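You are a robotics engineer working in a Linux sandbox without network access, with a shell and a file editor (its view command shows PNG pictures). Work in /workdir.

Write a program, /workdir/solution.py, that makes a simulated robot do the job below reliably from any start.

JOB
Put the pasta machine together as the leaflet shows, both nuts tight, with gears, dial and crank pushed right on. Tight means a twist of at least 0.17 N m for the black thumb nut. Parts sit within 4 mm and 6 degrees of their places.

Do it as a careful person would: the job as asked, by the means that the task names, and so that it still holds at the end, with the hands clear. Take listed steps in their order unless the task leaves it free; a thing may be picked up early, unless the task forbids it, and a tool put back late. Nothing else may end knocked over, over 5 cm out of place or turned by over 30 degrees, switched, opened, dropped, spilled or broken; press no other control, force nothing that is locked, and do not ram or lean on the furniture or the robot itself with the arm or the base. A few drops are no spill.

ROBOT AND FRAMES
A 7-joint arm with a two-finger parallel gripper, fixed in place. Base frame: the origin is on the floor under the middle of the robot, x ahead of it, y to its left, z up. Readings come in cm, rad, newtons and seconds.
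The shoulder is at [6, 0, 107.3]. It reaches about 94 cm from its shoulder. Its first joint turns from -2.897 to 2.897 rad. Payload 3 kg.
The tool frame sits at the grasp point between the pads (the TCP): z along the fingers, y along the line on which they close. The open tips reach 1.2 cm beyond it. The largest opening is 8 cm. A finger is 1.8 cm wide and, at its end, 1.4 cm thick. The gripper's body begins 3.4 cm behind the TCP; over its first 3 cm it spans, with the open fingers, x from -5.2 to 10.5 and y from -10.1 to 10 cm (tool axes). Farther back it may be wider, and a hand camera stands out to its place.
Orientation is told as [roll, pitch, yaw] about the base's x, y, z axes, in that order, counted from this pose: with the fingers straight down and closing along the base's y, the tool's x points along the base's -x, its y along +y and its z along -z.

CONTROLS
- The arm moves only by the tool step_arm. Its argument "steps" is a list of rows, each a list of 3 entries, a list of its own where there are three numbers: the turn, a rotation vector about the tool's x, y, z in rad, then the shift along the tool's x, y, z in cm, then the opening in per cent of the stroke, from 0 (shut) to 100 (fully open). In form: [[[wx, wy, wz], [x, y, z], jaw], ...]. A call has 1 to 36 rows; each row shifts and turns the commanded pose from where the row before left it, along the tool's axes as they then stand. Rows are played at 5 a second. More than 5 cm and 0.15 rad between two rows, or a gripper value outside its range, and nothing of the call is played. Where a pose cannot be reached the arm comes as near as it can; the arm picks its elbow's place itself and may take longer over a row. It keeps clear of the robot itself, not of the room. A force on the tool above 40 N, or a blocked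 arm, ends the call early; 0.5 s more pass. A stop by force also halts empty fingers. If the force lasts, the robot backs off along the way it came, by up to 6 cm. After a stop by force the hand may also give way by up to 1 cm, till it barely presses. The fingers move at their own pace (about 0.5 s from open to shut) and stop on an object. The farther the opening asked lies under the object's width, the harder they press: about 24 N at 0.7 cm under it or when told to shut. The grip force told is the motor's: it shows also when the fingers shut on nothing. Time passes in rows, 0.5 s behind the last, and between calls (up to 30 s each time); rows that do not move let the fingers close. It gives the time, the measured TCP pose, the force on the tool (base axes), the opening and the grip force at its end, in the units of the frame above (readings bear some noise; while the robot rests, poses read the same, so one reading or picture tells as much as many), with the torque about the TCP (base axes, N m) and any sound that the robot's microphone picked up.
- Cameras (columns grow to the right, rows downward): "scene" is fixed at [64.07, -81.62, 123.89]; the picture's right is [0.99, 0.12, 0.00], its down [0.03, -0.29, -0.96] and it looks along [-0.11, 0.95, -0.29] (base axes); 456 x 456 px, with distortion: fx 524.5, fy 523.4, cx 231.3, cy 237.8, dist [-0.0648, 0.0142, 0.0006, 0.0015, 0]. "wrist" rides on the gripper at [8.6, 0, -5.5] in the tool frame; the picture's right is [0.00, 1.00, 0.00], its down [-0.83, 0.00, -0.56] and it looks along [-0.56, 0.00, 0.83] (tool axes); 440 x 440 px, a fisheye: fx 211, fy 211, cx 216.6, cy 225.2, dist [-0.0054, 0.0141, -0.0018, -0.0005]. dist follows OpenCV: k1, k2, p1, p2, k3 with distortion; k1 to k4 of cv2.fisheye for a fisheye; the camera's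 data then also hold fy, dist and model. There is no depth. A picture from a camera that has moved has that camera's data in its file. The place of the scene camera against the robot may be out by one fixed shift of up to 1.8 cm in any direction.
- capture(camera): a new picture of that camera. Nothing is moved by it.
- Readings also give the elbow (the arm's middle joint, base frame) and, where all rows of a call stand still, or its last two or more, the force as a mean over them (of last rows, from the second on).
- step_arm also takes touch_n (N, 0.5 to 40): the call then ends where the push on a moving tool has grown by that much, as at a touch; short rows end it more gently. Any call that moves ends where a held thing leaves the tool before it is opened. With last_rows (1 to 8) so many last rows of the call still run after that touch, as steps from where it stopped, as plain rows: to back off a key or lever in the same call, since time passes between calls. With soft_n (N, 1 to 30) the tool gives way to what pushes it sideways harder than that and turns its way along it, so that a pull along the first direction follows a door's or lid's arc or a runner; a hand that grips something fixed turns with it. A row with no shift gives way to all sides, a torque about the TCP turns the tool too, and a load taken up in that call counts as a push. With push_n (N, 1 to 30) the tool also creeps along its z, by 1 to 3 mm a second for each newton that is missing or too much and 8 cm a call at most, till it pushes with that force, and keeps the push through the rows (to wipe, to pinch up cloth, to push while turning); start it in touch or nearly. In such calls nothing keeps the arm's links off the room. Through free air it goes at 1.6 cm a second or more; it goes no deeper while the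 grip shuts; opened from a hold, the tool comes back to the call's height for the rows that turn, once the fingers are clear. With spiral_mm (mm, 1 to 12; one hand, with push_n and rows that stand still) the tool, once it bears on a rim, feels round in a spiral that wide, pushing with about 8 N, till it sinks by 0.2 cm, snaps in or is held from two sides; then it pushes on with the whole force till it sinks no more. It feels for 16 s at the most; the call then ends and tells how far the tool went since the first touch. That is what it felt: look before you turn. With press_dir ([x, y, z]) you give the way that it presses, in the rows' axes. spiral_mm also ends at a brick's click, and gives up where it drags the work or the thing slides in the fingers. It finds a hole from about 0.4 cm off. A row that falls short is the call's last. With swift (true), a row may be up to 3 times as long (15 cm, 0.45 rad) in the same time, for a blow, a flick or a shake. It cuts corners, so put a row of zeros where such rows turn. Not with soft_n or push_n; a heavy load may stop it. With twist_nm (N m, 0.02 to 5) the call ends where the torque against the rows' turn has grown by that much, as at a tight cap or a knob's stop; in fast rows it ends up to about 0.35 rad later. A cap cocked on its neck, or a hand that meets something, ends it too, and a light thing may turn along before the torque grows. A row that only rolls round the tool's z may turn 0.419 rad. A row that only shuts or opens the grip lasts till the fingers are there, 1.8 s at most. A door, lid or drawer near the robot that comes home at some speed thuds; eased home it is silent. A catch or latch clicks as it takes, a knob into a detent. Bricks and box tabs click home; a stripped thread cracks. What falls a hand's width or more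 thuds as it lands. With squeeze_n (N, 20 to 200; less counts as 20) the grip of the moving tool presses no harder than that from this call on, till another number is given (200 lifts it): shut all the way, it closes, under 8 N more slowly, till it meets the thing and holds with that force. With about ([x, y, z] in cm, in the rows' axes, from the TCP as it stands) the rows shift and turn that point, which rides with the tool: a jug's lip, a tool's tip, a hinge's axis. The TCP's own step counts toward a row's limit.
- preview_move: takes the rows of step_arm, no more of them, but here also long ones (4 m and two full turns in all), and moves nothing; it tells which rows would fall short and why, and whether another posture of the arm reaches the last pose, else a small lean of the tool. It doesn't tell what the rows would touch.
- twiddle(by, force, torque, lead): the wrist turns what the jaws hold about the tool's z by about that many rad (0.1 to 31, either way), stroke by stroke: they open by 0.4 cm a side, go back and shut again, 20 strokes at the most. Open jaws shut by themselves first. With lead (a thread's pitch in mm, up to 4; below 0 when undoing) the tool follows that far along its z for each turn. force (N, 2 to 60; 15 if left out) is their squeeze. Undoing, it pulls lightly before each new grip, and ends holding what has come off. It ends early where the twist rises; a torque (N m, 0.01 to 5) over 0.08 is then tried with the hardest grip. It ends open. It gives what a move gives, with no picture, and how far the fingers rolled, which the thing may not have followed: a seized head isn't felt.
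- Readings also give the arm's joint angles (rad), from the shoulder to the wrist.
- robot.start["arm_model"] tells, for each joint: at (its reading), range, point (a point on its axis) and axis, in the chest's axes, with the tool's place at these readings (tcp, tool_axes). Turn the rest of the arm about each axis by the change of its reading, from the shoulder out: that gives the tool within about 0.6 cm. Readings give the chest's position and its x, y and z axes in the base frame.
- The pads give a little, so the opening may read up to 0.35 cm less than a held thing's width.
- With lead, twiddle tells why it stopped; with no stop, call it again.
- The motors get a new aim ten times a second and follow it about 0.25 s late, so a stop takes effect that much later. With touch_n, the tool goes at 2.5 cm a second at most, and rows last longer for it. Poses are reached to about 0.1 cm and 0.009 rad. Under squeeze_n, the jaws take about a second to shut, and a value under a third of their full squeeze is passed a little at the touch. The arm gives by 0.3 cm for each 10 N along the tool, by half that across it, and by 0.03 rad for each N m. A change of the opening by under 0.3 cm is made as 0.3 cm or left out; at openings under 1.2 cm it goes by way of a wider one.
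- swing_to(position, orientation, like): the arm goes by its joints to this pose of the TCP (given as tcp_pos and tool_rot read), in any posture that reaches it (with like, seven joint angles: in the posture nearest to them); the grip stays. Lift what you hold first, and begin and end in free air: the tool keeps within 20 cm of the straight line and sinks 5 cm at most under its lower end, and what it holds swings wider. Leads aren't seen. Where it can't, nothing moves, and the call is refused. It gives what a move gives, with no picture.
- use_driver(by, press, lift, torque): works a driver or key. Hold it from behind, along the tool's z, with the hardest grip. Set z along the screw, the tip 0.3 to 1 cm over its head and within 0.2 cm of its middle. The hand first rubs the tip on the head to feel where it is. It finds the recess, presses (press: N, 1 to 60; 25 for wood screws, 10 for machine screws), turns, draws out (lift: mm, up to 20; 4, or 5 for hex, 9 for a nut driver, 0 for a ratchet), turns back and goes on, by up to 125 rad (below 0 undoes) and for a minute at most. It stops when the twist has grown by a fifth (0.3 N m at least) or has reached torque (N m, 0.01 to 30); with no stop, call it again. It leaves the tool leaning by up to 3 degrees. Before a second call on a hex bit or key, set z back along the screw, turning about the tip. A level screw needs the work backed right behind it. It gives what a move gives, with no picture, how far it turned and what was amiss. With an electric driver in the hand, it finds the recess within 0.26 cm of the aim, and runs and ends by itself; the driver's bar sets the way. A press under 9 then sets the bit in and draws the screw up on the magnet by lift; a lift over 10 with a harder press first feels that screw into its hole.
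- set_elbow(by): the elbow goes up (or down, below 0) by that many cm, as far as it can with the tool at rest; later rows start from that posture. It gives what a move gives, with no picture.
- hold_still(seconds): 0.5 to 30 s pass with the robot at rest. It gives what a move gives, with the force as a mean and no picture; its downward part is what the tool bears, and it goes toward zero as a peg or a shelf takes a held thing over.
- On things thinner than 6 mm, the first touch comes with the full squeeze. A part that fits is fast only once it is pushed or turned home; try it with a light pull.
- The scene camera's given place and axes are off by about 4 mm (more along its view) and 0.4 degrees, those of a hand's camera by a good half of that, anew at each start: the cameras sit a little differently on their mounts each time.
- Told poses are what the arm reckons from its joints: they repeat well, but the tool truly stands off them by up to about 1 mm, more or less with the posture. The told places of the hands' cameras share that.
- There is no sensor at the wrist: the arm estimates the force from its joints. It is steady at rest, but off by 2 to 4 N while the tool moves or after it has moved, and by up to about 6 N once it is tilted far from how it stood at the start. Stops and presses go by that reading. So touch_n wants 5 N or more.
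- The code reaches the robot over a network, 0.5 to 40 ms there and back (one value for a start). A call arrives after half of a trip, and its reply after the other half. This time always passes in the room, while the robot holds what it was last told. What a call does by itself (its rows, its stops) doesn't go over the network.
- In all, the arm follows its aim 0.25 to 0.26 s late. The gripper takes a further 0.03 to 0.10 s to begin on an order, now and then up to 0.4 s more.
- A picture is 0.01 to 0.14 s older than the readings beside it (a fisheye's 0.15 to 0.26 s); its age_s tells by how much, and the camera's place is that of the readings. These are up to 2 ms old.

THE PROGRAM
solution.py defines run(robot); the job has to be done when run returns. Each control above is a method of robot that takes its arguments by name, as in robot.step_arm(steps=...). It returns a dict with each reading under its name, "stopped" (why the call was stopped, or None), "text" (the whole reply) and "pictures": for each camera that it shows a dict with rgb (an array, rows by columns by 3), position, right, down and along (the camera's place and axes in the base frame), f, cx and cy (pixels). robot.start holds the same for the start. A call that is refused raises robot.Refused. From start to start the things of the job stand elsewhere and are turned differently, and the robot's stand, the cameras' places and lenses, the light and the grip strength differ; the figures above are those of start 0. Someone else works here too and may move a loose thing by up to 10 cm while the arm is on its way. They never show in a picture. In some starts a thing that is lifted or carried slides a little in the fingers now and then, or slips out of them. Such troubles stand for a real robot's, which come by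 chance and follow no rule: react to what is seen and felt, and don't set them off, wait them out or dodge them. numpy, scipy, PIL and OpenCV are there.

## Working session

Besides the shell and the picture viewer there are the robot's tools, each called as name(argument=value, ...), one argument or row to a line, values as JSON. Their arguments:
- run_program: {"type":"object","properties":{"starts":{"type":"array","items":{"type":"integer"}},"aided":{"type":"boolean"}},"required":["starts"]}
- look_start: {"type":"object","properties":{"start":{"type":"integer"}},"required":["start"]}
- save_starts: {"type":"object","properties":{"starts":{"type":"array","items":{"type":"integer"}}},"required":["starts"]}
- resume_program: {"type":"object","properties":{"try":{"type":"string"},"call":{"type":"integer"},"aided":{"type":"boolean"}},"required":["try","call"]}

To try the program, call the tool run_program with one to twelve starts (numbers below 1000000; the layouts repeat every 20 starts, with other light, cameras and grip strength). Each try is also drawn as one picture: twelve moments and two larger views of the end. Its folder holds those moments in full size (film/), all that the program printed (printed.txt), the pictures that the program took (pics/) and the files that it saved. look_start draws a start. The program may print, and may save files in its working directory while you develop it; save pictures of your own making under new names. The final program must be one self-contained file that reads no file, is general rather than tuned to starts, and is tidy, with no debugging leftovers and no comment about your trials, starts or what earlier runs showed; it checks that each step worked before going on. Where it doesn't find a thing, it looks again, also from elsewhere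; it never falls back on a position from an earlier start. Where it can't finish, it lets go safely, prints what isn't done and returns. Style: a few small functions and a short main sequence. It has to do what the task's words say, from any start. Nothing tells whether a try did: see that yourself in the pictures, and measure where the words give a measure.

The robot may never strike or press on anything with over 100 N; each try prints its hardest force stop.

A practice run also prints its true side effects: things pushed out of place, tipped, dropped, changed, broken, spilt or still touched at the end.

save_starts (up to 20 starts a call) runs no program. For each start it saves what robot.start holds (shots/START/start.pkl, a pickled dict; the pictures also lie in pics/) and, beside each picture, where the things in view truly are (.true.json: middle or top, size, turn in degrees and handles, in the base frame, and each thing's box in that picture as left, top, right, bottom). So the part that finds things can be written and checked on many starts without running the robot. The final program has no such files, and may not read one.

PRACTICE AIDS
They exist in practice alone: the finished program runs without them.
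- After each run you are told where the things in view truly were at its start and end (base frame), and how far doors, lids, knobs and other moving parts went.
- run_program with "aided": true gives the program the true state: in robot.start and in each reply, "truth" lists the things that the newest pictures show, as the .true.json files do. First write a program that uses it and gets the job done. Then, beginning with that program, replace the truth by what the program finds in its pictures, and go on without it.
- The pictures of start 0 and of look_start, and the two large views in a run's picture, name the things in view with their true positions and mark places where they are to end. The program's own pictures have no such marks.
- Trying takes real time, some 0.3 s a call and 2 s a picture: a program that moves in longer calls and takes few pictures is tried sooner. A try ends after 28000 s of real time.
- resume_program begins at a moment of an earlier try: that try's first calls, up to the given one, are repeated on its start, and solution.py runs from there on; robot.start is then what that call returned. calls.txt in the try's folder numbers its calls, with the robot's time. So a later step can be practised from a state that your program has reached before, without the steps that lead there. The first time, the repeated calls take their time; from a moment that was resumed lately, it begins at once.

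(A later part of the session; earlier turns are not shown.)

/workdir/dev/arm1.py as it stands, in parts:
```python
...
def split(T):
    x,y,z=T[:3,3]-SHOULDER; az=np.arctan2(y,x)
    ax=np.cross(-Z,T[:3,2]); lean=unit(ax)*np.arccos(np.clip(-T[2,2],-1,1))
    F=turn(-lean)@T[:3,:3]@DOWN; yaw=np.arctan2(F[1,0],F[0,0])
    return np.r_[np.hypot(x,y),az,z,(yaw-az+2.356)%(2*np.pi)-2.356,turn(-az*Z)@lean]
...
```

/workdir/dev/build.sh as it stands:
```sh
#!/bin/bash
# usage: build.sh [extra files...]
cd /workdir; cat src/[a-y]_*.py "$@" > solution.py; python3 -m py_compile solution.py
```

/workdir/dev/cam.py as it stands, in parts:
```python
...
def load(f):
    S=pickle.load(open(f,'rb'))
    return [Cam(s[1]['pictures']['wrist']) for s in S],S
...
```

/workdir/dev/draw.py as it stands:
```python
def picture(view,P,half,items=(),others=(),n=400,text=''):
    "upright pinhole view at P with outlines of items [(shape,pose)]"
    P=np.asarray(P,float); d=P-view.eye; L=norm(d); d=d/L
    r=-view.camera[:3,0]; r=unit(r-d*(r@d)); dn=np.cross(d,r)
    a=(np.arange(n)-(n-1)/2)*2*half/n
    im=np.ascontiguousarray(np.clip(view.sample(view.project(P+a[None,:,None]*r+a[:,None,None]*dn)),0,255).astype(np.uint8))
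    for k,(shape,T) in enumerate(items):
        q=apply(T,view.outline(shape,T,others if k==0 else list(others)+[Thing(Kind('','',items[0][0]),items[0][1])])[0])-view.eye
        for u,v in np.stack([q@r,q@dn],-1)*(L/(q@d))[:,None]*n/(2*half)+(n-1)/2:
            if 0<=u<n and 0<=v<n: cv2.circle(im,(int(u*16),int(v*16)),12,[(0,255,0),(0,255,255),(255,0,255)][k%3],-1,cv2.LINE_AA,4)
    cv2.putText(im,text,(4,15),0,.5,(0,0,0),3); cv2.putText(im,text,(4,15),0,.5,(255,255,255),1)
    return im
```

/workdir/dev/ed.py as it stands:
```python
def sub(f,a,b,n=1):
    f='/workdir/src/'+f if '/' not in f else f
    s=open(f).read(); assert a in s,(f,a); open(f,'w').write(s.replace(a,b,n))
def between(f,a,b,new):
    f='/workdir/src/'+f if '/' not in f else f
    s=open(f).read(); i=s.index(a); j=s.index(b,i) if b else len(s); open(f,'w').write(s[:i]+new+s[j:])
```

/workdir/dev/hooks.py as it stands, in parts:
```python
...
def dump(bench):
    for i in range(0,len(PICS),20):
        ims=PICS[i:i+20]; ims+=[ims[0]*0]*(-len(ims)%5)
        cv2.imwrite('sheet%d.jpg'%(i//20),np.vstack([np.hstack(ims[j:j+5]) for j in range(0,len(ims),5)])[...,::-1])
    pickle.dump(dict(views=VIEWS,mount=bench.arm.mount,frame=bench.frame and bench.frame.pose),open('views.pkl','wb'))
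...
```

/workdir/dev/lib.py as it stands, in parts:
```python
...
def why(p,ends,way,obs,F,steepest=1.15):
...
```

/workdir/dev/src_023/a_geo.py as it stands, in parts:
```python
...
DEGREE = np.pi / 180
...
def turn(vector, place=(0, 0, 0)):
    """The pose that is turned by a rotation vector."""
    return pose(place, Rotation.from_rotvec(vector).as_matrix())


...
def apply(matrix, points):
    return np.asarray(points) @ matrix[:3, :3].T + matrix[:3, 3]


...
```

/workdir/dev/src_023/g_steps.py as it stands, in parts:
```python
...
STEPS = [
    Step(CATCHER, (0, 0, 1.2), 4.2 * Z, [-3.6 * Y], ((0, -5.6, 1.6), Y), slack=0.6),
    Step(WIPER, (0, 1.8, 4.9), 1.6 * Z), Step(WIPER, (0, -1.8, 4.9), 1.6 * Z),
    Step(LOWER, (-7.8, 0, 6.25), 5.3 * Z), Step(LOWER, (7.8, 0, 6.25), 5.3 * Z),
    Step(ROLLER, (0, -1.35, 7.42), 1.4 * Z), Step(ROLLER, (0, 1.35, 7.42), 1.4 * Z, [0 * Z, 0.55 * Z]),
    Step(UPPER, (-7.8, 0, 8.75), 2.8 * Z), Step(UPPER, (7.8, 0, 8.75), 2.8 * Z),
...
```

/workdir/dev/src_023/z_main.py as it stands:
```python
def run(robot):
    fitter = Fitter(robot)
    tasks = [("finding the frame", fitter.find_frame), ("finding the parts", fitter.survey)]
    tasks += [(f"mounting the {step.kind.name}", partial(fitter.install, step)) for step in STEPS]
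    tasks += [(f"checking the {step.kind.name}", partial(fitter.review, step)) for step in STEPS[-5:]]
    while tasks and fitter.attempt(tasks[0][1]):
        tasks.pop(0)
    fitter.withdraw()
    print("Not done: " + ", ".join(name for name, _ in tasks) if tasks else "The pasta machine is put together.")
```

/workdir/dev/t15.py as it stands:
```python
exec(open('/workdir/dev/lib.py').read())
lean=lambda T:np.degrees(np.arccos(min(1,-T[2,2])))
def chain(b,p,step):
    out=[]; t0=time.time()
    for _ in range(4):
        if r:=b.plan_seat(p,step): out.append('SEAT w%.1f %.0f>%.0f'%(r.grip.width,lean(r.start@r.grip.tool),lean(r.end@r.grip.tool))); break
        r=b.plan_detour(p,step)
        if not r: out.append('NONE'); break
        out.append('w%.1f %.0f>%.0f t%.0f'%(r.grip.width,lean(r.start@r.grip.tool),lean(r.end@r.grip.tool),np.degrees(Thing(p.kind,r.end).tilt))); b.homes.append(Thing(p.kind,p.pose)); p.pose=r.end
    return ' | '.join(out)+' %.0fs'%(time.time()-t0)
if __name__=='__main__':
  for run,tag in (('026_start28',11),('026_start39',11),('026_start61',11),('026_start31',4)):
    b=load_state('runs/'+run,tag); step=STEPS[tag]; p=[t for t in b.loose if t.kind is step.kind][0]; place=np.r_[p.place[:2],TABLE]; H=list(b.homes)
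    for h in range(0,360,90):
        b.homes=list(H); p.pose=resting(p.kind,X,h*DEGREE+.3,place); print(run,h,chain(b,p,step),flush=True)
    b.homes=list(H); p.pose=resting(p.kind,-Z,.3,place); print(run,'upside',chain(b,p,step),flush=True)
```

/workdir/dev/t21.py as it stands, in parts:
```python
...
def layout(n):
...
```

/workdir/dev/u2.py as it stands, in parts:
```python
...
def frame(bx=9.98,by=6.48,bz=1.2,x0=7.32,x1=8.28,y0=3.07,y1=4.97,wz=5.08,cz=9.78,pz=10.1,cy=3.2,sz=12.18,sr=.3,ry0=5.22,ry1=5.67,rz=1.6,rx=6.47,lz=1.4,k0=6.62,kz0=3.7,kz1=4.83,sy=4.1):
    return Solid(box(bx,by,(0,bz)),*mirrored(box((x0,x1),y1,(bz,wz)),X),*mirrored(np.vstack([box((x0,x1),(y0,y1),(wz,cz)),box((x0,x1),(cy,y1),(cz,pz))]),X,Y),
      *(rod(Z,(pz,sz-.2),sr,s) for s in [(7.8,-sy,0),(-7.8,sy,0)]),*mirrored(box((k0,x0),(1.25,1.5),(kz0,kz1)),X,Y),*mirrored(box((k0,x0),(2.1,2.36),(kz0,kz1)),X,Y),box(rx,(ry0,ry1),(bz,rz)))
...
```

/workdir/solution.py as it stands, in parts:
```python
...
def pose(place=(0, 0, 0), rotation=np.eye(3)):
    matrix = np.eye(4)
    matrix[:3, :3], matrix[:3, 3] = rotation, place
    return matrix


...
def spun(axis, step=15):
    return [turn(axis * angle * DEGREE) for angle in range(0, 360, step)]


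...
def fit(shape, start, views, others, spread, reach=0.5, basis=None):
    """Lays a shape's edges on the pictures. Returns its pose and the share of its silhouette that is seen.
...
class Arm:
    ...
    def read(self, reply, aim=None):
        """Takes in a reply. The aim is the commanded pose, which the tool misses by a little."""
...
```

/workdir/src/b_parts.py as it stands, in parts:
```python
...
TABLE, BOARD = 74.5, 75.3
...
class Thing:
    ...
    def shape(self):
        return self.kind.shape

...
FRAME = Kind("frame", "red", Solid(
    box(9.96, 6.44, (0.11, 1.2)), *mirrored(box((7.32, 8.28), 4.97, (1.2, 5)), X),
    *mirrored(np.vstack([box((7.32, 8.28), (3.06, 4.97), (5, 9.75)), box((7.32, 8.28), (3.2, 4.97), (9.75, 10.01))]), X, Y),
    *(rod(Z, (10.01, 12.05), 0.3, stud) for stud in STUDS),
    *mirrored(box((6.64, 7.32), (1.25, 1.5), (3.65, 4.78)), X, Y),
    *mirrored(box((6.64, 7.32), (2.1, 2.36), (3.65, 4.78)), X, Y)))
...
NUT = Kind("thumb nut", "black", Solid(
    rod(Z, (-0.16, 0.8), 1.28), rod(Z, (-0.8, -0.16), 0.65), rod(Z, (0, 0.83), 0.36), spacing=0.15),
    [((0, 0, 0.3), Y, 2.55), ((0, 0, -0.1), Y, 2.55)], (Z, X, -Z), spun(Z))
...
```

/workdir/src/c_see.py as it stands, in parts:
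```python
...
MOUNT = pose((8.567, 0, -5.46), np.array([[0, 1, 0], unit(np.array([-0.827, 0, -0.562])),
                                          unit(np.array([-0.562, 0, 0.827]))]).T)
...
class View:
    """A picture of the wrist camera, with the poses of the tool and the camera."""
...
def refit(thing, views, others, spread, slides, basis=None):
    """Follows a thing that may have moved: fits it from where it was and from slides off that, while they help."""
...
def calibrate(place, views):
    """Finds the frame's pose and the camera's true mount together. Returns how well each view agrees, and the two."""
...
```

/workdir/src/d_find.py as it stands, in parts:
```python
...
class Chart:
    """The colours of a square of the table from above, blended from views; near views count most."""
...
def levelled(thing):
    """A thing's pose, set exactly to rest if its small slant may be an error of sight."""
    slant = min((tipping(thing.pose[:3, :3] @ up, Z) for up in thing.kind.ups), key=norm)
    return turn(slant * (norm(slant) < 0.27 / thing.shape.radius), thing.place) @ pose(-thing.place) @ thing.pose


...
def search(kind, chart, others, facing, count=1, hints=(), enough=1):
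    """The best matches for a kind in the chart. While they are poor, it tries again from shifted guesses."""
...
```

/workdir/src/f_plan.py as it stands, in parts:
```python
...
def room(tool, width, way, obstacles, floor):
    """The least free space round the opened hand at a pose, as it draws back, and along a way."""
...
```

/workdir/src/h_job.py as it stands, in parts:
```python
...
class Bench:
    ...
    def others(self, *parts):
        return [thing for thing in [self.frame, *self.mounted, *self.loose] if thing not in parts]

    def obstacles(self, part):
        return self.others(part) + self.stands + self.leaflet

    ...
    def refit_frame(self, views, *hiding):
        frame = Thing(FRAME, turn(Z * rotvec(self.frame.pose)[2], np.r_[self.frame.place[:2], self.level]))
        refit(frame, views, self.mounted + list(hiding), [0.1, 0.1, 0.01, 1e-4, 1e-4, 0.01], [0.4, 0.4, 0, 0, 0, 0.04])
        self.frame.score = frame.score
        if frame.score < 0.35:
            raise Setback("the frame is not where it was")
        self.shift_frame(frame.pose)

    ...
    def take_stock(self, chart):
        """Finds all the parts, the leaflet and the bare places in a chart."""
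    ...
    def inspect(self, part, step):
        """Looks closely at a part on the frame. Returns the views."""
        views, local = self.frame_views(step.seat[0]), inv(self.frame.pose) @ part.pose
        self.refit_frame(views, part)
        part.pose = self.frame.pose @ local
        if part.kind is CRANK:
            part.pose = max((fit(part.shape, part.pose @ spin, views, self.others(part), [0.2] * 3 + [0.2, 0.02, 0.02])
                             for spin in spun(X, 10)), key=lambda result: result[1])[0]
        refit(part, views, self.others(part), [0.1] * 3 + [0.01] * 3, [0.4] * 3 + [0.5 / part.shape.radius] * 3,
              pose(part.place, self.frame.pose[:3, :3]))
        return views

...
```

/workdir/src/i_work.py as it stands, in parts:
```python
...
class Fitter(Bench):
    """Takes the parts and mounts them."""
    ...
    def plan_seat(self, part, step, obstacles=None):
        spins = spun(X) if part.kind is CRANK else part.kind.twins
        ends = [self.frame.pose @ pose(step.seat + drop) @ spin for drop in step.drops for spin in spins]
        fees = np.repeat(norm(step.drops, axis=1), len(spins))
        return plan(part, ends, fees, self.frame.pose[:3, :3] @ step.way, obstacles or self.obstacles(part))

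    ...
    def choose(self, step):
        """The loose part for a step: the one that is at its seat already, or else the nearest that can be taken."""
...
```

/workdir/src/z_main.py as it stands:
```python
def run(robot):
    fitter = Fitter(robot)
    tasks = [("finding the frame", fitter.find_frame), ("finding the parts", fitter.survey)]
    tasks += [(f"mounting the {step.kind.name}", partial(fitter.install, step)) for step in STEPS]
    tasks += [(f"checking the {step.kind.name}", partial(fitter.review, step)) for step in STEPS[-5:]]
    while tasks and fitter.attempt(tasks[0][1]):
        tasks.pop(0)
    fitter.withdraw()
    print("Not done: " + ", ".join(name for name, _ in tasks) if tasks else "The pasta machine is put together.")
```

```bash
cd /workdir; python3 - <<'E'
exec(open('/workdir/dev/ed.py').read())
sub('h_job.py','''            part.pose = max((fit(part.shape, part.pose @ spin, views, self.others(part), [0.2] * 3 + [0.2, 0.02, 0.02])
                             for spin in spun(X, 10)), key=lambda result: result[1])[0]
''','''            starts = [part.pose @ pose(back * X) @ spin for back in (0, -0.5) for spin in spun(X, 10)]
            part.pose = max((fit(part.shape, start, views, self.others(part), [0.2] * 4 + [0.04] * 2) for start in starts),
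                            key=lambda result: result[1])[0]
''')
E
dev/build.sh src/z_main.py; wc solution.py
```

```text
 1338  8635 67770 solution.py
```

run_program(
  starts=[100,107],
)

```text
start 100: the program ran to its end; ended at 1599 s after 559 calls; force stops 0; side effects: none; picture: runs/030_start100/film.png
truly, at the start (base frame, cm): pasta machine frame middle [43.6, 44.3, 80.6], turned -36.0 degrees; lower bearing middle [5.7, 61.2, 76.3], turned -179.0 degrees; upper bearing middle [24.6, 79.1, 76.5], turned 132.0 degrees; roller wiper middle [31.0, 69.1, 76.4], turned -46.0 degrees; pasta roller middle [74.4, 24.2, 76.9], turned -138.0 degrees; brass gear middle [56.2, 18.6, 76.9], turned 127.0 degrees; lower bearing middle [21.2, 47.8, 76.5], turned 69.0 degrees; upper bearing middle [30.5, 58.1, 76.5], turned -46.0 degrees; roller wiper middle [34.6, 72.6, 76.4], turned -46.0 degrees; pasta roller middle [79.0, 28.0, 76.9], turned -138.0 degrees; brass gear middle [60.1, 14.0, 76.9], turned 127.0 degrees; thickness dial middle [13.7, 59.7, 77.2], turned 130.0 degrees; pasta crank middle [19.0, 67.7, 76.9], turned -136.0 degrees; roller cover middle [66.6, 20.3, 76.4], turned -50.0 degrees; feed hopper middle [63.3, 47.7, 77.2], turned -45.0 degrees; flour catcher middle [51.6, 59.4, 76.6], turned -45.0 degrees
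truly, at the end (base frame, cm): pasta machine frame middle [43.3, 44.1, 80.6], turned -36.0 degrees; lower bearing middle [49.7, 39.4, 80.7], turned 144.0 degrees; upper bearing middle [37.1, 48.7, 83.2], turned 143.0 degrees; pasta roller middle [42.7, 42.9, 81.9], turned -126.0 degrees; brass gear middle [51.9, 39.4, 81.9], turned -126.0 degrees; lower bearing middle [37.1, 48.7, 80.7], turned 143.0 degrees; upper bearing middle [49.7, 39.4, 83.2], turned -36.0 degrees; roller wiper middle [42.3, 42.7, 79.4], turned -36.0 degrees; pasta roller middle [44.2, 45.1, 81.9], turned -127.0 degrees; brass gear middle [50.4, 37.2, 81.9], turned 53.0 degrees; thickness dial middle [36.1, 51.2, 81.9], turned 54.0 degrees; pasta crank middle [32.6, 50.2, 79.4], turned 105.0 degrees; roller cover middle [43.4, 44.1, 84.8], turned -36.0 degrees; feed hopper middle [43.4, 44.1, 86.2], turned -36.0 degrees; flour catcher middle [43.2, 43.9, 77.0], turned -36.0 degrees; black thumb nut middle [47.2, 36.2, 85.8], turned -143.0 degrees
The pasta machine is put together.

start 107: the program ran to its end; ended at 1652 s after 673 calls; force stops 0; side effects: none; picture: runs/030_start107/film.png
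truly, at the start (base frame, cm): pasta machine frame middle [52.9, 40.0, 80.6], turned -49.0 degrees; lower bearing middle [22.0, 52.7, 76.5], turned 28.0 degrees; upper bearing middle [32.0, 62.3, 76.5], turned -45.0 degrees; roller wiper middle [36.2, 69.3, 76.4], turned -45.0 degrees; pasta roller middle [80.2, 25.7, 76.9], turned -134.0 degrees; brass gear middle [62.6, 18.6, 76.9], turned 131.0 degrees; lower bearing middle [29.1, 51.7, 76.5], turned -45.0 degrees; upper bearing middle [35.8, 58.4, 76.5], turned -45.0 degrees; roller wiper middle [39.8, 72.8, 76.4], turned -45.0 degrees; pasta roller middle [84.5, 29.9, 76.9], turned -134.0 degrees; brass gear middle [66.8, 14.4, 76.9], turned 131.0 degrees; thickness dial middle [19.0, 59.7, 77.2], turned 135.0 degrees; pasta crank middle [24.2, 67.8, 76.9], turned -135.0 degrees; roller cover middle [72.8, 21.1, 76.4], turned -45.0 degrees; feed hopper middle [70.4, 47.7, 77.2], turned -45.0 degrees; flour catcher middle [58.7, 59.4, 76.6], turned -45.0 degrees
truly, at the end (base frame, cm): pasta machine frame middle [52.8, 40.0, 80.6], turned -49.0 degrees; lower bearing middle [58.0, 34.1, 80.7], turned -49.0 degrees; upper bearing middle [32.0, 62.3, 76.5], turned -45.0 degrees; roller wiper middle [54.2, 41.1, 79.4], turned -49.0 degrees; pasta roller middle [51.8, 39.1, 81.9], turned -139.0 degrees; brass gear middle [61.1, 17.0, 76.9], turned 135.0 degrees; lower bearing middle [47.7, 45.9, 80.7], turned 131.0 degrees; upper bearing middle [35.8, 58.4, 76.5], turned -45.0 degrees; roller wiper middle [51.5, 38.8, 79.4], turned -49.0 degrees; pasta roller middle [80.7, 26.2, 76.6], turned 45.0 degrees; brass gear middle [65.4, 12.8, 76.9], turned 135.0 degrees; thickness dial middle [19.0, 59.7, 77.2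], turned -136.0 degrees; pasta crank middle [24.2, 67.8, 76.9], turned -135.0 degrees; roller cover middle [72.3, 20.5, 76.4], turned -45.0 degrees; feed hopper middle [70.4, 47.7, 77.2], turned -45.0 degrees; flour catcher middle [52.6, 39.8, 77.0], turned -49.0 degrees
Setback: the roller can't be gripped as it lies
Setback: the roller can't be gripped as it lies
Setback: the roller can't be gripped as it lies
Setback: the roller can't be gripped as it lies
Setback: the roller can't be gripped as it lies
Setback: the roller can't be gripped as it lies
Setback: the roller can't be gripped as it lies
Setback: the roller can't be gripped as it lies
Not done: mounting the roller, mounting the upper bearing, mounting the upper bearing, mounting the cover, mounting the thumb nut, mounting the thumb nut, mounting the hopper, mounting the gear, mounting the gear, mounting the dial, mounting the crank, checking the hopper, checking the gear, checking the gear, checking the dial, checking the crank
```

View /workdir/runs/030_start107/film.png

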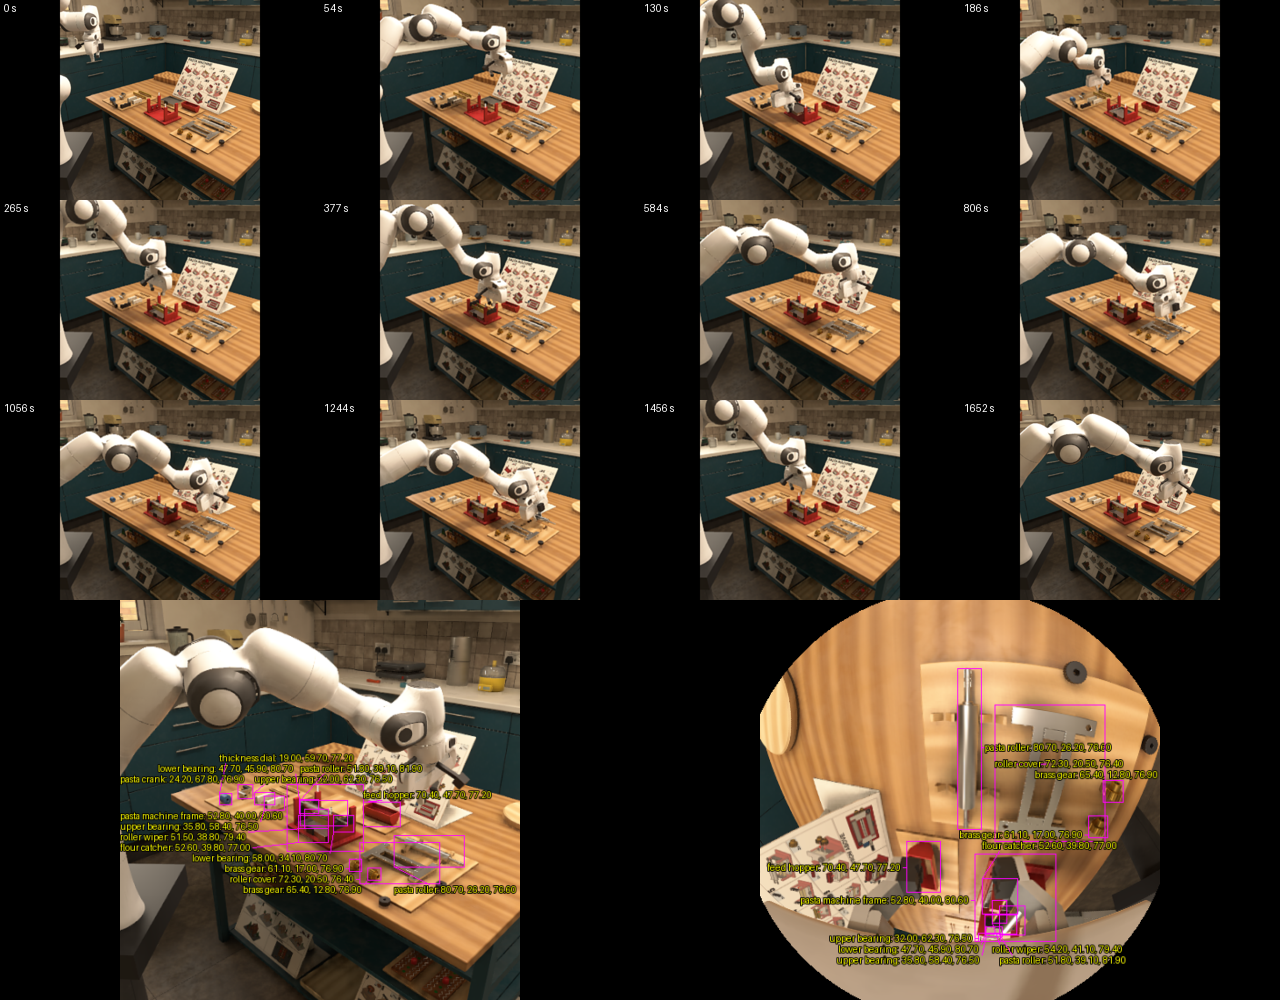

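```bash
cd /workdir; ls runs/030_start107 runs/030_start107/pics | head -30; sed -n 1,5p runs/030_start107/calls.txt; wc -l runs/030_start107/calls.txt; sed -n 165,260p runs/030_start107/calls.txt | cut -c1-200
```

```text
runs/030_start107:
calls.txt
film
film.png
pics
printed.txt
solution.py

runs/030_start107/pics:
000_scene.json
000_scene.png
000_wrist.json
000_wrist.png
001_wrist.json
001_wrist.png
004_wrist.json
004_wrist.png
006_wrist.json
006_wrist.png
009_wrist.json
009_wrist.png
011_wrist.json
011_wrist.png
014_wrist.json
014_wrist.png
017_wrist.json
017_wrist.png
019_wrist.json
019_wrist.png
022_wrist.json
1 0.0 s capture
2 11.5 s step_arm
3 11.5 s capture
4 13.8 s step_arm
5 13.8 s capture
673 runs/030_start107/calls.txt
165 386.3 s step_arm
166 386.3 s capture
167 392.7 s step_arm
168 397.9 s step_arm
169 397.9 s capture
170 400.2 s step_arm
171 401.4 s step_arm
172 403.1 s step_arm
173 405.3 s step_arm
174 409.8 s step_arm
175 413.0 s step_arm
176 413.0 s capture
177 415.2 s step_arm
178 415.2 s capture
179 416.6 s step_arm
180 419.3 s step_arm
181 420.8 s step_arm
182 423.3 s step_arm
183 429.0 s step_arm
184 429.1 s capture
185 431.2 s step_arm
186 431.2 s capture
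187 434.3 s step_arm
188 434.3 s capture
189 436.3 s step_arm
190 436.3 s capture
191 443.2 s step_arm
192 448.6 s step_arm
193 448.6 s capture
194 450.8 s step_arm
195 452.0 s step_arm
196 453.8 s step_arm
197 455.9 s step_arm
198 458.0 s step_arm
199 463.6 s step_arm
200 463.6 s capture
201 465.2 s step_arm
202 467.9 s step_arm
203 469.7 s step_arm
204 472.2 s step_arm
205 476.3 s step_arm
206 476.3 s capture
207 478.3 s step_arm
208 478.3 s capture
209 488.8 s step_arm
210 494.1 s step_arm
211 494.1 s capture
212 496.3 s step_arm
213 497.5 s step_arm
214 499.3 s step_arm
215 501.4 s step_arm
216 503.9 s step_arm
217 509.8 s step_arm
218 509.8 s capture
219 511.5 s step_arm
220 513.8 s step_arm
221 515.6 s step_arm
222 518.1 s step_arm
223 523.4 s step_arm
224 524.8 s step_arm
225 524.8 s capture
226 526.7 s step_arm
227 526.8 s capture
228 536.7 s step_arm
229 542.0 s step_arm
230 542.1 s capture
231 544.3 s step_arm
232 545.5 s step_arm
233 547.3 s step_arm
234 549.4 s step_arm
235 551.3 s step_arm
236 556.9 s step_arm
237 556.9 s capture
238 558.5 s step_arm
239 561.0 s step_arm
240 562.7 s step_arm
241 565.2 s step_arm
242 570.4 s step_arm
243 570.4 s capture
244 572.3 s step_arm
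245 572.4 s capture
246 584.0 s step_arm
247 589.2 s step_arm
248 589.2 s capture
249 591.5 s step_arm
250 592.7 s step_arm
251 594.5 s step_arm
252 596.6 s step_arm
253 599.1 s step_arm
254 605.0 s step_arm
255 605.0 s capture
256 606.6 s step_arm
257 609.5 s step_arm
258 611.2 s step_arm
259 613.8 s step_arm
260 615.5 s step_arm
```

```bash
cd /workdir; cat runs/030_start107/pics/004_wrist.json; ls runs/030_start107/pics | grep png | head -30 | tr '\n' ' '; cat dev/t21.py
```

```text
{"position": [40.7, 29.29, 106.55], "right": [-0.6437, 0.7653, 0.0004], "down": [0.6304, 0.5299, 0.5673], "along": [0.434, 0.3654, -0.8235], "f": 211.0, "cx": 216.6, "cy": 225.2, "fy": 211.0, "dist": [-0.0054, 0.0141, -0.0018, -0.0005], "model": "fisheye", "age_s": 0.173}000_scene.png 000_wrist.png 001_wrist.png 004_wrist.png 006_wrist.png 009_wrist.png 011_wrist.png 014_wrist.png 017_wrist.png 019_wrist.png 022_wrist.png 024_wrist.png 026_wrist.png 029_wrist.png 031_wrist.png 033_wrist.png 036_wrist.png 038_wrist.png 041_wrist.png 043_wrist.png 047_wrist.png 056_wrist.png 058_wrist.png 066_wrist.png 069_wrist.png 078_wrist.png 080_wrist.png 083_wrist.png 085_wrist.png 089_wrist.png exec(open('/workdir/dev/t15.py').read().split("if __name__")[0])
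import warnings,json; warnings.simplefilter('ignore')
def layout(n):
    T={}
    for f in glob.glob('/workdir/shots/%d/pics/*.true.json'%n):
        d=json.load(open(f)); d=d if isinstance(d,list) else d.get('things',d)
        for t in d: T[(t['name'],tuple(np.round(t['centre'])))]=t
    things=[]
    for t in T.values():
        k=KINDS[t['name']]; yaw=t['yaw']+{ROLLER:90,GEAR:180,DIAL:180,CRANK:90}.get(k,0)
        P=turn(Z*yaw*DEGREE,t['centre'])@pose({FRAME:(0,0,-6.1),CATCHER:(0,.3,-1.3),CRANK:(0,-2.4,0)}.get(k,(0,0,0)))
        if k in (LOWER,UPPER) and t['tilt']>45: P=resting(k,X,yaw*DEGREE,np.r_[t['centre'][:2],TABLE])
        things.append(Thing(k,P))
    b=Fitter.__new__(Fitter); b.frame=[t for t in things if t.kind is FRAME][0]; b.loose=[t for t in things if t is not b.frame]
    if b.frame.pose[:3,1]@(b.frame.place-SHOULDER)<0: b.frame.pose=b.frame.pose@turn(Z*np.pi)
    b.mounted,b.leaflet,b.homes,b.misses,b.tours=[],[],[],[],1
    b.stands=[Thing(Kind("stand","",Solid(*p.kind.fixture)),p.pose) for p in b.loose if p.kind.fixture]
    b.spots=[apply(b.frame.pose,(x,y,0))*(1,1,0)+TABLE*Z for x,y in ((0,-14),(-8,-15),(8,-15),(-17,-5),(17,-5))]
    return b
if __name__=='__main__':
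  for n in map(int,sys.argv[1:]):
    b=layout(n); out=[]
    for i,step in enumerate(STEPS):
        if step.kind is NUT: b.mounted.append(Thing(NUT,b.frame.pose@pose(step.seat))); continue
        p=b.choose(step); rng=norm((p.place-SHOULDER)[:2]); P0=p.pose; c=chain(b,p,step)
        if '|' in c or 'SEAT' not in c or rng>77: out.append('%d(r%.0f):%s;'%(i,rng,c))
        r=b.plan_seat(p,step); b.homes.append(Thing(p.kind,P0))
        p.pose=r.end if r else b.frame.pose@pose(step.seat)
        if step.shove:
            t=pusher(apply(b.frame.pose,np.add(step.seat,step.shove[0])),b.frame.pose[:3,:3]@step.shove[1],step.gap,[t for t in b.obstacles(p) if t.kind is not p.kind])
            if t is None: out.append('%d:NOPUSH'%i)
        p.pose[:3,3]=apply(b.frame.pose,step.seat); b.loose.remove(p); b.mounted.append(p)
    print(n,*out,flush=True)
```

```bash
cd /workdir; cat >> dev/lib.py <<'E'
import json
def load_pics(run):
    "views from a run's saved pictures (nominal mount)"
    out={}
    for f in sorted(glob.glob(run+'/pics/*_wrist.json')):
        p=json.load(open(f)); p['rgb']=cv2.imread(f[:-4]+'png')[...,::-1]; out[int(f.split('/')[-1].split('_')[0])]=p
    return out
E
cat > dev/t25.py <<'E'
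exec(open('/workdir/dev/lib.py').read())
run='runs/030_start107'; P=load_pics(run); V={n:View(p,8,MOUNT) for n,p in P.items()}
ns=sorted(V); print(ns[:24])
F0=turn(Z*-49*DEGREE,(52.9,40,74.5))
sc,F,mount=calibrate(F0,[V[n] for n in ns[2:7]]); print(sc,F[:3,3])
V={n:View(p,8,mount) for n,p in P.items()}
b=Fitter.__new__(Fitter); b.frame=Thing(FRAME,F); b.level=F[2,3]; b.mounted=[];b.homes=[];b.misses=[]
b.take_stock(Chart([V[n] for n in ns[7:17]],F[:3,3],60))
for t in b.loose: print(t.kind.name,t.place,'%.2f'%t.score)
print(b.leaflet and b.leaflet[0].pose)
for i,step in enumerate(STEPS[:7]):
    p=b.choose(step); r=b.plan_seat(p,step); print(i,p.kind.name,p.place,bool(r))
    if i==6: break
    p.pose=F@pose(step.seat); b.loose.remove(p); b.mounted.append(p)
ends=[F@pose(step.seat+d)@s for d in step.drops for s in p.kind.twins]
why(p,ends,F[:3,:3]@step.way,b.obstacles(p),F)
pickle.dump((F,mount),open('dev/f107.pkl','wb'))
E
python3 dev/t25.py
```

```text
[0, 1, 4, 6, 9, 11, 14, 17, 19, 22, 24, 26, 29, 31, 33, 36, 38, 41, 43, 47, 56, 58, 66, 69]
[np.float64(0.9017018204027487), np.float64(0.849373569287508), np.float64(0.9070083174208567), np.float64(0.8267306968326237), np.float64(0.8641987579587351)] [52.998 40.062 74.595]
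flour catcher [59.008 59.589 75.25 ] 0.97
cover [72.895 21.153 76.405] 0.91
roller [84.668 29.864 76.927] 0.95
roller [80.346 25.662 76.943] 0.95
hopper [70.536 47.772 77.199] 0.78
dial [19.047 59.81  77.246] 0.98
crank [22.559 66.148 77.115] 0.81
wiper [39.921 72.869 76.403] 0.89
wiper [36.376 69.333 76.411] 0.89
gear [66.849 14.424 76.911] 0.92
gear [62.677 18.689 76.924] 0.96
lower bearing [29.189 51.727 76.584] 0.90
lower bearing [22.051 52.816 76.628] 0.80
upper bearing [35.912 58.417 76.644] 0.90
upper bearing [32.049 62.31  76.657] 0.85
thumb nut [81.578 10.288 75.956] 0.98
thumb nut [67.677  4.827 75.167] 0.98
[[ 0.664  0.748  0.    72.998]
 [-0.748  0.664  0.    57.812]
 [ 0.     0.     1.    74.5  ]
 [ 0.     0.     0.     1.   ]]
0 flour catcher [59.008 59.589 75.25 ] True
1 wiper [36.376 69.333 76.411] True
2 wiper [39.921 72.869 76.403] True
3 lower bearing [29.189 51.727 76.584] True
4 lower bearing [22.051 52.816 76.628] True
5 roller [80.346 25.662 76.943] True
6 roller [84.668 29.864 76.927] True
    take g0 l[0 0] c[1 0] einf 0.83 floor; g3 l[0 0] c[-1  0] einf 0.83 floor; g24 l[0 0] c[-1  0] einf 0.83 floor; g27 l[0 0] c[1 0] einf 0.83 floor; g1 l[0 0] c[1 0] einf 1.00 cover; g4 l[0 0] c[-1  0] einf 1.00 cover; g25 l[0 0] c[-1  0] einf 1.00 cover; g28 l[0 0] c[1 0] einf 1.00 cover
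    leave g0 l[0 0] c[1 0] e0.0 -0.87 rolle; g0 l[0 0] c[1 0] e0.0 -0.98 rolle; g3 l[0 0] c[-1  0] e0.0 -0.87 rolle; g3 l[0 0] c[-1  0] e0.0 -0.98 rolle; g24 l[0 0] c[-1  0] e0.0 -0.87 rolle; g24 l[0 0] c[-1  0] e0.0 -0.98 rolle; g27 l[0 0] c[1 0] e0.0 -0.87 rolle; g27 l[0 0] c[1 0] e0.0 -0.98 rolle
```

```bash
cd /workdir; cat > dev/t26.py <<'E'
exec(open('/workdir/dev/t21.py').read().split("if __name__")[0])
for n in map(int,sys.argv[1:]):
    b=layout(n); out=[]
    for i,step in enumerate(STEPS):
        if step.kind is NUT: b.mounted.append(Thing(NUT,b.frame.pose@pose(step.seat))); continue
        p=b.choose(step); r=b.plan_seat(p,step)
        if r:
            T=r.end@r.grip.tool; L=inv(b.frame.pose)@T
            out.append('%d:%.2f%s%s'%(i,room(T,r.grip.width,b.frame.pose[:3,:3]@step.way,b.obstacles(p),TABLE),np.degrees(np.arcsin(-L[:2,2])).round().astype(int),'' if i!=6 else '%s%s'%((inv(b.frame.pose)@r.end)[:3,3],r.grip.tool[:3,3])))
        p.pose=r.end if r else b.frame.pose@pose(step.seat)
        p.pose[:3,3]=apply(b.frame.pose,step.seat); b.loose.remove(p); b.mounted.append(p)
    print(n,*out,flush=True)
E
python3 dev/t26.py 0 7 13; grep -h 'INSPECT roller' runs/029*/log.txt | cut -c1-170
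```

```text
 INSPECT roller off [-0.02 -0.04 -0.1 ] [ 0.   0.5 -0.4] sc 0.56 0.71 [52.56 38.03 74.53] TRUE frame [52.6, 38.1] -62.0 | [0.04 1.79 4.9 ] y0 t0; [ 0.1 -1.3  7.4] y-90 t9
 INSPECT roller off [0.02 0.06 0.04] [-0.1  0.1 -0.1] sc 0.64 0.75 [52.54 38.05 74.53] TRUE frame [52.6, 38.1] -62.0 | [0.04 1.79 4.9 ] y0 t0; [ 0.05 -1.39  7.4 ] y-90 t9
 INSPECT roller off [-0.04  0.05  0.14] [ 0.  -0.6  0.2] sc 0.60 0.82 [45.29 39.09 74.53] TRUE frame [45.3, 39.0] -29.0 | [-0.04  1.92  4.9 ] y0 t0; [-0.08 -1.3   7.4 ] y
 INSPECT roller off [-0.    0.04 -0.05] [-0.1  0.2  0.1] sc 0.67 0.83 [45.27 39.08 74.53] TRUE frame [45.3, 39.0] -29.0 | [-0.04  1.92  4.9 ] y0 t0; [-0.08 -1.3   7.4 ] y
 INSPECT roller off [ 0.06 -0.08  0.08] [-0.1 -0.1 -0.2] sc 0.62 0.80 [40.79 35.2  74.47] TRUE frame [40.8, 35.1] -64.0 | [0.03 1.88 4.9 ] y0 t0; [ 0.1  -1.39  7.4 ] y90 
 INSPECT roller off [-0.03 -0.02  0.09] [ 0.  -0.2  0. ] sc 0.52 0.80 [40.8  35.21 74.47] TRUE frame [40.8, 35.1] -64.0 | [0.03 1.88 4.9 ] y0 t0; [ 0.1  -1.39  7.4 ] y90 
 INSPECT roller off [-0.03  0.1   0.08] [ 0.1  0.  -0. ] sc 0.63 0.88 [34.48 32.91 74.51] TRUE frame [34.4, 33.0] -62.0 | [0.13 1.74 4.9 ] y-1 t0; [ 0.01 -1.25  7.4 ] y-9
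 INSPECT roller off [ 0.01  0.06 -0.08] [ 0.3 -0.1 -0.2] sc 0.77 0.92 [34.49 32.93 74.51] TRUE frame [34.4, 33.0] -62.0 | [0.13 1.74 4.9 ] y-1 t0; [ 0.01 -1.25  7.4 ] y-9
 INSPECT roller off [-0.05  0.04  0.12] [ 0.2 -0.6 -0.2] sc 0.63 0.81 [65.1   5.66 74.51] TRUE frame [65.1, 5.6] -93.0 | [-0.1  1.9  4.9] y0 t0; [-0.03 -1.3   7.4 ] y90 t
 INSPECT roller off [ 0.    0.01 -0.01] [0.1 0.1 0.2] sc 0.66 0.82 [65.11  5.65 74.51] TRUE frame [65.1, 5.6] -93.0 | [-0.1  1.9  4.9] y0 t0; [-0.03 -1.3   7.4 ] y90 t90;
 INSPECT roller off [ 0.04 -0.03 -0.01] [0.2 0.1 0.1] sc 0.73 0.88 [ 37.94 -26.24  74.56] TRUE frame [37.9, -26.2] -147.0 | [-0.11  1.86  4.9 ] y0 t0; [-0.01 -1.3   7.4 ]
 INSPECT roller off [ 0.04 -0.04 -0.02] [-0.   0.3  0.1] sc 0.74 0.86 [ 37.97 -26.22  74.56] TRUE frame [37.9, -26.2] -147.0 | [-0.11  1.86  4.9 ] y0 t0; [ 0.07 -1.36  7.Traceback (most recent call last):
  File "/workdir/dev/t26.py", line 1, in <module>
    exec(open('/workdir/dev/t21.py').read().split("if __name__")[0])
    ~~~~^^^^^^^^^^^^^^^^^^^^^^^^^^^^^^^^^^^^^^^^^^^^^^^^^^^^^^^^^^^^
  File "<string>", line 1
    exec(open('/workdir/dev/t15.py').read().split("
                                                  ^
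SyntaxError: unterminated string literal (detected at line 1)
```

```bash
cd /workdir; sed -i '1s/.*/exec(open("\/workdir\/dev\/t21.py").read().rsplit("if __name__",1)[0])/' dev/t26.py; python3 dev/t26.py 0 7 13; grep -h 'plan roller' runs/029*/log.txt | cut -c1-170
```

```text
0 0:0.60[0 0] 1:0.89[0 0] 2:0.65[0 0] 3:0.70[0 0] 4:0.70[0 0] 5:0.52[0 0] 6:0.18[ 0 30][0.   1.35 7.97][ 0.   0.  -0.8] 7:0.27[  0 -15] 9:1.00[0 0] 12:1.00[0 0] 13:0.27[15 29] 14:0.15[ 15 -29] 15:0.33[-15  29] 16:1.00[-15   0]
7 0:0.39[-15   0] 1:0.89[0 0] 2:0.65[0 0] 3:0.70[0 0] 4:0.70[0 0] 5:0.82[0 0] 6:0.18[ 0 30][0.   1.35 7.97][ 0.   0.  -0.8] 7:0.35[0 0] 8:0.35[0 0] 9:1.00[0 0] 12:1.00[-15   0] 13:0.27[15 29] 14:0.15[ 15 -29] 15:0.33[-15  29] 16:1.00[-15   0]
13 0:0.60[0 0] 1:0.89[0 0] 2:0.60[15  0] 3:0.70[0 0] 4:0.70[0 0] 5:0.52[0 0] 6:0.18[ 0 30][-0.    1.35  7.97][ 0.   0.  -0.8] 7:0.35[0 0] 8:0.35[ 0 45] 9:1.00[0 0] 12:1.00[0 0] 13:0.27[15 29] 14:0.15[ 15 -29] 15:0.33[-15  29] 16:0.76[-15 -14]
 plan roller w 2.5 tcp in part [-0.   0.   0.6] picktilt 15 room 0.43 lean [-0.  0.] cam [1. 0.] end [-0.   -1.35  7.42]
 plan roller w 2.5 tcp in part [-0.16  0.    0.58] picktilt 21 room 0.20 lean [-15.   0.] cam [1. 0.] end [-0.   -1.35  7.42]
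 plan roller w 2.5 tcp in part [-0.   0.   0.6] picktilt 13 room 0.52 lean [-0.  0.] cam [1. 0.] end [-0.   -1.35  7.42]
 plan roller w 2.5 tcp in part [-0.21  0.    0.77] picktilt 21 room 0.39 lean [-15.  29.] cam [1. 0.] end [0.   1.35 7.97]
 plan roller w 2.5 tcp in part [-0.21  0.    0.77] picktilt 23 room 0.25 lean [-15.  29.] cam [1. 0.] end [0.   1.35 7.97]
 plan roller w 2.5 tcp in part [ 0.   0.  -0.6] picktilt 15 room 0.34 lean [-0.  0.] cam [-1. -0.] end [-0.   -1.35  7.42]
 plan roller w 2.5 tcp in part [-0.   0.   0.3] picktilt 2 room 0.66 lean [-0.  0.] cam [-1.  0.] end [-0.   -1.35  7.42]
 plan roller w 2.5 tcp in part [-0.   0.   0.3] picktilt 0 room 0.83 lean [-0.  0.] cam [-1.  0.] end [-0.   -1.35  7.42]
 plan roller w 2.5 tcp in part [ 0.   0.  -0.6] picktilt 15 room 0.34 lean [-0. 45.] cam [-1. -0.] end [-0.    1.35  7.97]
 plan roller w 2.5 tcp in part [ 0.   0.  -0.6] picktilt 15 room 0.36 lean [-0. 45.] cam [-1. -0.] end [-0.    1.35  7.97]
 plan roller w 2.5 tcp in part [ 0.   0.  -0.3] picktilt 0 room 0.48 lean [-0.  0.] cam [1. 0.] end [ 0.   -1.35  7.42]
 plan roller w 2.5 tcp in part [-0.   0.   0.6] picktilt 7 room 0.50 lean [-0. -0.] cam [1. 0.] end [ 0.   -1.35  7.42]
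 plan roller w 2.5 tcp in part [ 0.   0.  -0.3] picktilt 2 room 0.68 lean [-0.  0.] cam [1. 0.] end [ 0.   -1.35  7.42]
 plan roller w 2.5 tcp in part [-0.   0.   0.8] picktilt 7 room 0.70 lean [-0. 30.] cam [1. 0.] end [0.   1.35 7.97]
 plan roller w 2.5 tcp in part [-0.   0.   0.8] picktilt 0 room 1.00 lean [-0. 30.] cam [1. 0.] end [0.   1.35 7.97]
 plan roller w 2.5 tcp in part [ 0.   0.  -0.3] picktilt 0 room 0.80 lean [-0.  0.] cam [1. 0.] end [ 0.   -1.35  7.42]
 plan roller w 2.5 tcp in part [ 0.   0.  -0.3] picktilt 0 room 0.78 lean [-0.  0.] cam [1. 0.] end [ 0.   -1.35  7.42]
 plan roller w 2.5 tcp in part [ 0.   0.  -0.3] picktilt 2 room 0.70 lean [-0.  0.] cam [1. 0.] end [ 0.   -1.35  7.42]
 plan roller w 2.5 tcp in part [ 0.   0.  -0.6] picktilt 0 room 1.00 lean [-0. 45.] cam [ 1. -0.] end [-0.    1.35  7.97]
 plan roller w 2.5 tcp in part [ 0.   0.  -0.6] picktilt 2 room 0.97 lean [-0. 45.] cam [ 1. -0.] end [-0.    1.35  7.97]
 plan roller w 2.5 tcp in part [-0.   0.   0.3] picktilt 2 room 0.70 lean [-0. -0.] cam [1. 0.] end [ 0.   -1.35  7.42]
 plan roller w 2.5 tcp in part [ 0.   0.  -0.6] picktilt 17 room 0.29 lean [-0.  0.] cam [ 1. -0.] end [ 0.   -1.35  7.42]
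 plan roller w 2.5 tcp in part [-0.   0.   0.3] picktilt 2 room 0.68 lean [-0. -0.] cam [1. 0.] end [ 0.   -1.35  7.42]
 plan roller w 2.5 tcp in part [-0.   0.   0.8] picktilt 17 room 0.48 lean [-0. 45.] cam [1. 0.] end [0.   1.35 7.42]
 plan roller w 2.5 tcp in part [-0.   0.   0.8] picktilt 17 room 0.45 lean [-0. 45.] cam [1. 0.] end [0.   1.35 7.42]
 plan roller w 2.5 tcp in part [-0.   0.   0.3] picktilt 2 room 0.70 lean [-0.  0.] cam [1. 0.] end [-0.   -1.35  7.42]
 plan roller w 2.5 tcp in part [ 0.   0.  -0.6] picktilt 6 room 0.52 lean [0. 0.] cam [ 1. -0.] end [-0.   -1.35  7.42]
 plan roller w 2.5 tcp in part [-0.   0.   0.3] picktilt 0 room 0.85 lean [-0.  0.] cam [1. 0.] end [-0.   -1.35  7.42]
 plan roller w 2.5 tcp in part [-0.   0.   0.8] picktilt 2 room 1.00 lean [-0. 30.] cam [1. 0.] end [0.   1.35 7.97]
 plan roller w 2.5 tcp in part [-0.   0.   0.8] picktilt 2 room 1.00 lean [-0. 30.] cam [1. 0.] end [0.   1.35 7.97]
```

```bash
cd /workdir; cat >> dev/t25.py <<'E'
r1=b.mounted[-1]; views=[V[184],V[186]]
b.refit_frame(views); print(b.frame.place,b.frame.score)
refit(r1,views,b.others(r1),[.1]*3+[.01]*3,[.4]*3+[.5/r1.shape.radius]*3,pose(r1.place,b.frame.pose[:3,:3])); L=inv(b.frame.pose)@r1.pose; print(L[:3,3],L[:3,0],r1.score)
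views=[V[188],V[190]]
f=search(p.kind,Chart(views,p.place,13+p.shape.radius),b.others(p),F[:3,0],hints=[p.pose]); print([(t.place,t.score,t.pose[:3,0]) for t in f],F[:3,0])
p.pose=levelled(f[0]); print(p.pose, b.plan_seat(p,step))
E
python3 dev/t25.py | tail -12
```

```text
 [-0.748  0.664  0.    57.812]
 [ 0.     0.     1.    74.5  ]
 [ 0.     0.     0.     1.   ]]
0 flour catcher [59.008 59.589 75.25 ] True
1 wiper [36.376 69.333 76.411] True
2 wiper [39.921 72.869 76.403] True
3 lower bearing [29.189 51.727 76.584] True
4 lower bearing [22.051 52.816 76.628] True
5 roller [80.346 25.662 76.943] True
6 roller [84.668 29.864 76.927] True
    take g0 l[0 0] c[1 0] einf 0.83 floor; g3 l[0 0] c[-1  0] einf 0.83 floor; g24 l[0 0] c[-1  0] einf 0.83 floor; g27 l[0 0] c[1 0] einf 0.83 floor; g1 l[0 0] c[1 0] einf 1.00 cover; g4 l[0 0] c[-1  0] einf 1.00 cover; g25 l[0 0] c[-1  0] einf 1.00 cover; g28 l[0 0] c[1 0] einf 1.00 cover
    leave g0 l[0 0] c[1 0] e0.0 -0.87 rolle; g0 l[0 0] c[1 0] e0.0 -0.98 rolle; g3 l[0 0] c[-1  0] e0.0 -0.87 rolle; g3 l[0 0] c[-1  0] e0.0 -0.98 rolle; g24 l[0 0] c[-1  0] e0.0 -0.87 rolle; g24 l[0 0] c[-1  0] e0.0 -0.98 rolle; g27 l[0 0] c[1 0] e0.0 -0.87 rolle; g27 l[0 0] c[1 0] e0.0 -0.98 rolleTraceback (most recent call last):
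  File "/workdir/dev/t25.py", line 18, in <module>
    r1=b.mounted[-1]; views=[V[184],V[186]]
                             ~^^^^^
KeyError: 184
```

```bash
cd /workdir; ls runs/030_start107/pics | grep png | tail -n +30 | tr '\n' ' '; ls runs/030_start107/pics | wc -l
```

```text
089_wrist.png 097_wrist.png 099_wrist.png 106_wrist.png 108_wrist.png 111_wrist.png 113_wrist.png 117_wrist.png 125_wrist.png 127_wrist.png 134_wrist.png 136_wrist.png 138_wrist.png 140_wrist.png 144_wrist.png 152_wrist.png 154_wrist.png 163_wrist.png 165_wrist.png 167_wrist.png 170_wrist.png 173_wrist.png 181_wrist.png 183_wrist.png 190_wrist.png 192_wrist.png 194_wrist.png 196_wrist.png 200_wrist.png 207_wrist.png 209_wrist.png 216_wrist.png 218_wrist.png 220_wrist.png 222_wrist.png 226_wrist.png 233_wrist.png 240_wrist.png 242_wrist.png 246_wrist.png 253_wrist.png 261_wrist.png 263_wrist.png 266_wrist.png 274_wrist.png 280_wrist.png 282_wrist.png 286_wrist.png 293_wrist.png 302_wrist.png 304_wrist.png 306_wrist.png 308_wrist.png 312_wrist.png 314_wrist.png 316_wrist.png 319_wrist.png 322_wrist.png 329_wrist.png 336_wrist.png 338_wrist.png 341_wrist.png 349_wrist.png 356_wrist.png 358_wrist.png 362_wrist.png 369_wrist.png 375_wrist.png 377_wrist.png 381_wrist.png 388_wrist.png 396_wrist.png 398_wrist.png 400_wrist.png 402_wrist.png 407_wrist.png 409_wrist.png 411_wrist.png 413_wrist.png 416_wrist.png 423_wrist.png 430_wrist.png 432_wrist.png 435_wrist.png 442_wrist.png 449_wrist.png 451_wrist.png 454_wrist.png 461_wrist.png 468_wrist.png 470_wrist.png 473_wrist.png 480_wrist.png 489_wrist.png 491_wrist.png 493_wrist.png 495_wrist.png 498_wrist.png 505_wrist.png 512_wrist.png 514_wrist.png 517_wrist.png 524_wrist.png 530_wrist.png 532_wrist.png 536_wrist.png 543_wrist.png 549_wrist.png 551_wrist.png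 554_wrist.png 562_wrist.png 570_wrist.png 572_wrist.png 574_wrist.png 576_wrist.png 579_wrist.png 586_wrist.png 593_wrist.png 595_wrist.png 598_wrist.png 605_wrist.png 611_wrist.png 613_wrist.png 616_wrist.png 624_wrist.png 630_wrist.png 632_wrist.png 635_wrist.png 642_wrist.png 651_wrist.png 653_wrist.png 655_wrist.png 657_wrist.png 660_wrist.png 667_wrist.png 673_wrist.png 675_wrist.png 678_wrist.png 686_wrist.png 692_wrist.png 694_wrist.png 697_wrist.png 704_wrist.png 710_wrist.png 712_wrist.png 716_wrist.png 723_wrist.png 352
```

```bash
cd /workdir; python3 - <<'E'
exec(open('/workdir/dev/lib.py').read())
F,mount=pickle.load(open('dev/f107.pkl','rb')); P=load_pics('runs/030_start107')
for n,p in P.items():
    if 160<n<245: print(n,apply(inv(F),p['position']).round(1),end='; ')
E
```

```text
163 [ -7.8 -11.9  22.6]; 165 [-15.8  -0.   22.5]; 167 [-16.9 -22.4  22.5]; 170 [-34.1 -21.5  22.6]; 173 [-21.5 -17.1  12.5]; 181 [ 7.9 -8.5 20.2]; 183 [ 7.9 -8.5 17.9]; 190 [  7.9 -12.   22.6]; 192 [15.8  0.1 22.5]; 194 [30.3 -3.6 22.3]; 196 [18.   1.2 22.4]; 200 [37.4  9.9 12.2]; 207 [ 8.5 -1.3 17.1]; 209 [ 8.5 -1.3 14.7]; 216 [  0.  -12.1  22.5]; 218 [ 8.   0.  22.5]; 220 [28.  -2.5 22.4]; 222 [16.5  1.7 22.4]; 226 [20.  14.  11.8]; 233 [20.1  9.6 11.4]; 240 [30.4 -3.8 22.8]; 242 [18.1  1.2 22.4]; 
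```

```bash
cd /workdir; sed -i 's/V\[184\],V\[186\]/V[216],V[218]/; s/V\[188\],V\[190\]/V[220],V[222]/' dev/t25.py; python3 dev/t25.py | tail -8
```

```text
       [ 0. ,  0. ,  1. , -0.8],
       [ 0. ,  0. ,  0. ,  1. ]]), width=2.5, cost=np.float64(0.3)), start=array([[ 0.701, -0.681,  0.213, 84.77 ],
       [-0.713, -0.669,  0.21 , 29.929],
       [-0.   , -0.299, -0.954, 76.907],
       [ 0.   ,  0.   ,  0.   ,  1.   ]]), end=array([[ 0.654, -0.655, -0.378, 53.952],
       [-0.756, -0.567, -0.327, 40.912],
       [ 0.   ,  0.5  , -0.866, 82.567],
       [ 0.   ,  0.   ,  0.   ,  1.   ]]), room=np.float64(0.45833458905816826))
```

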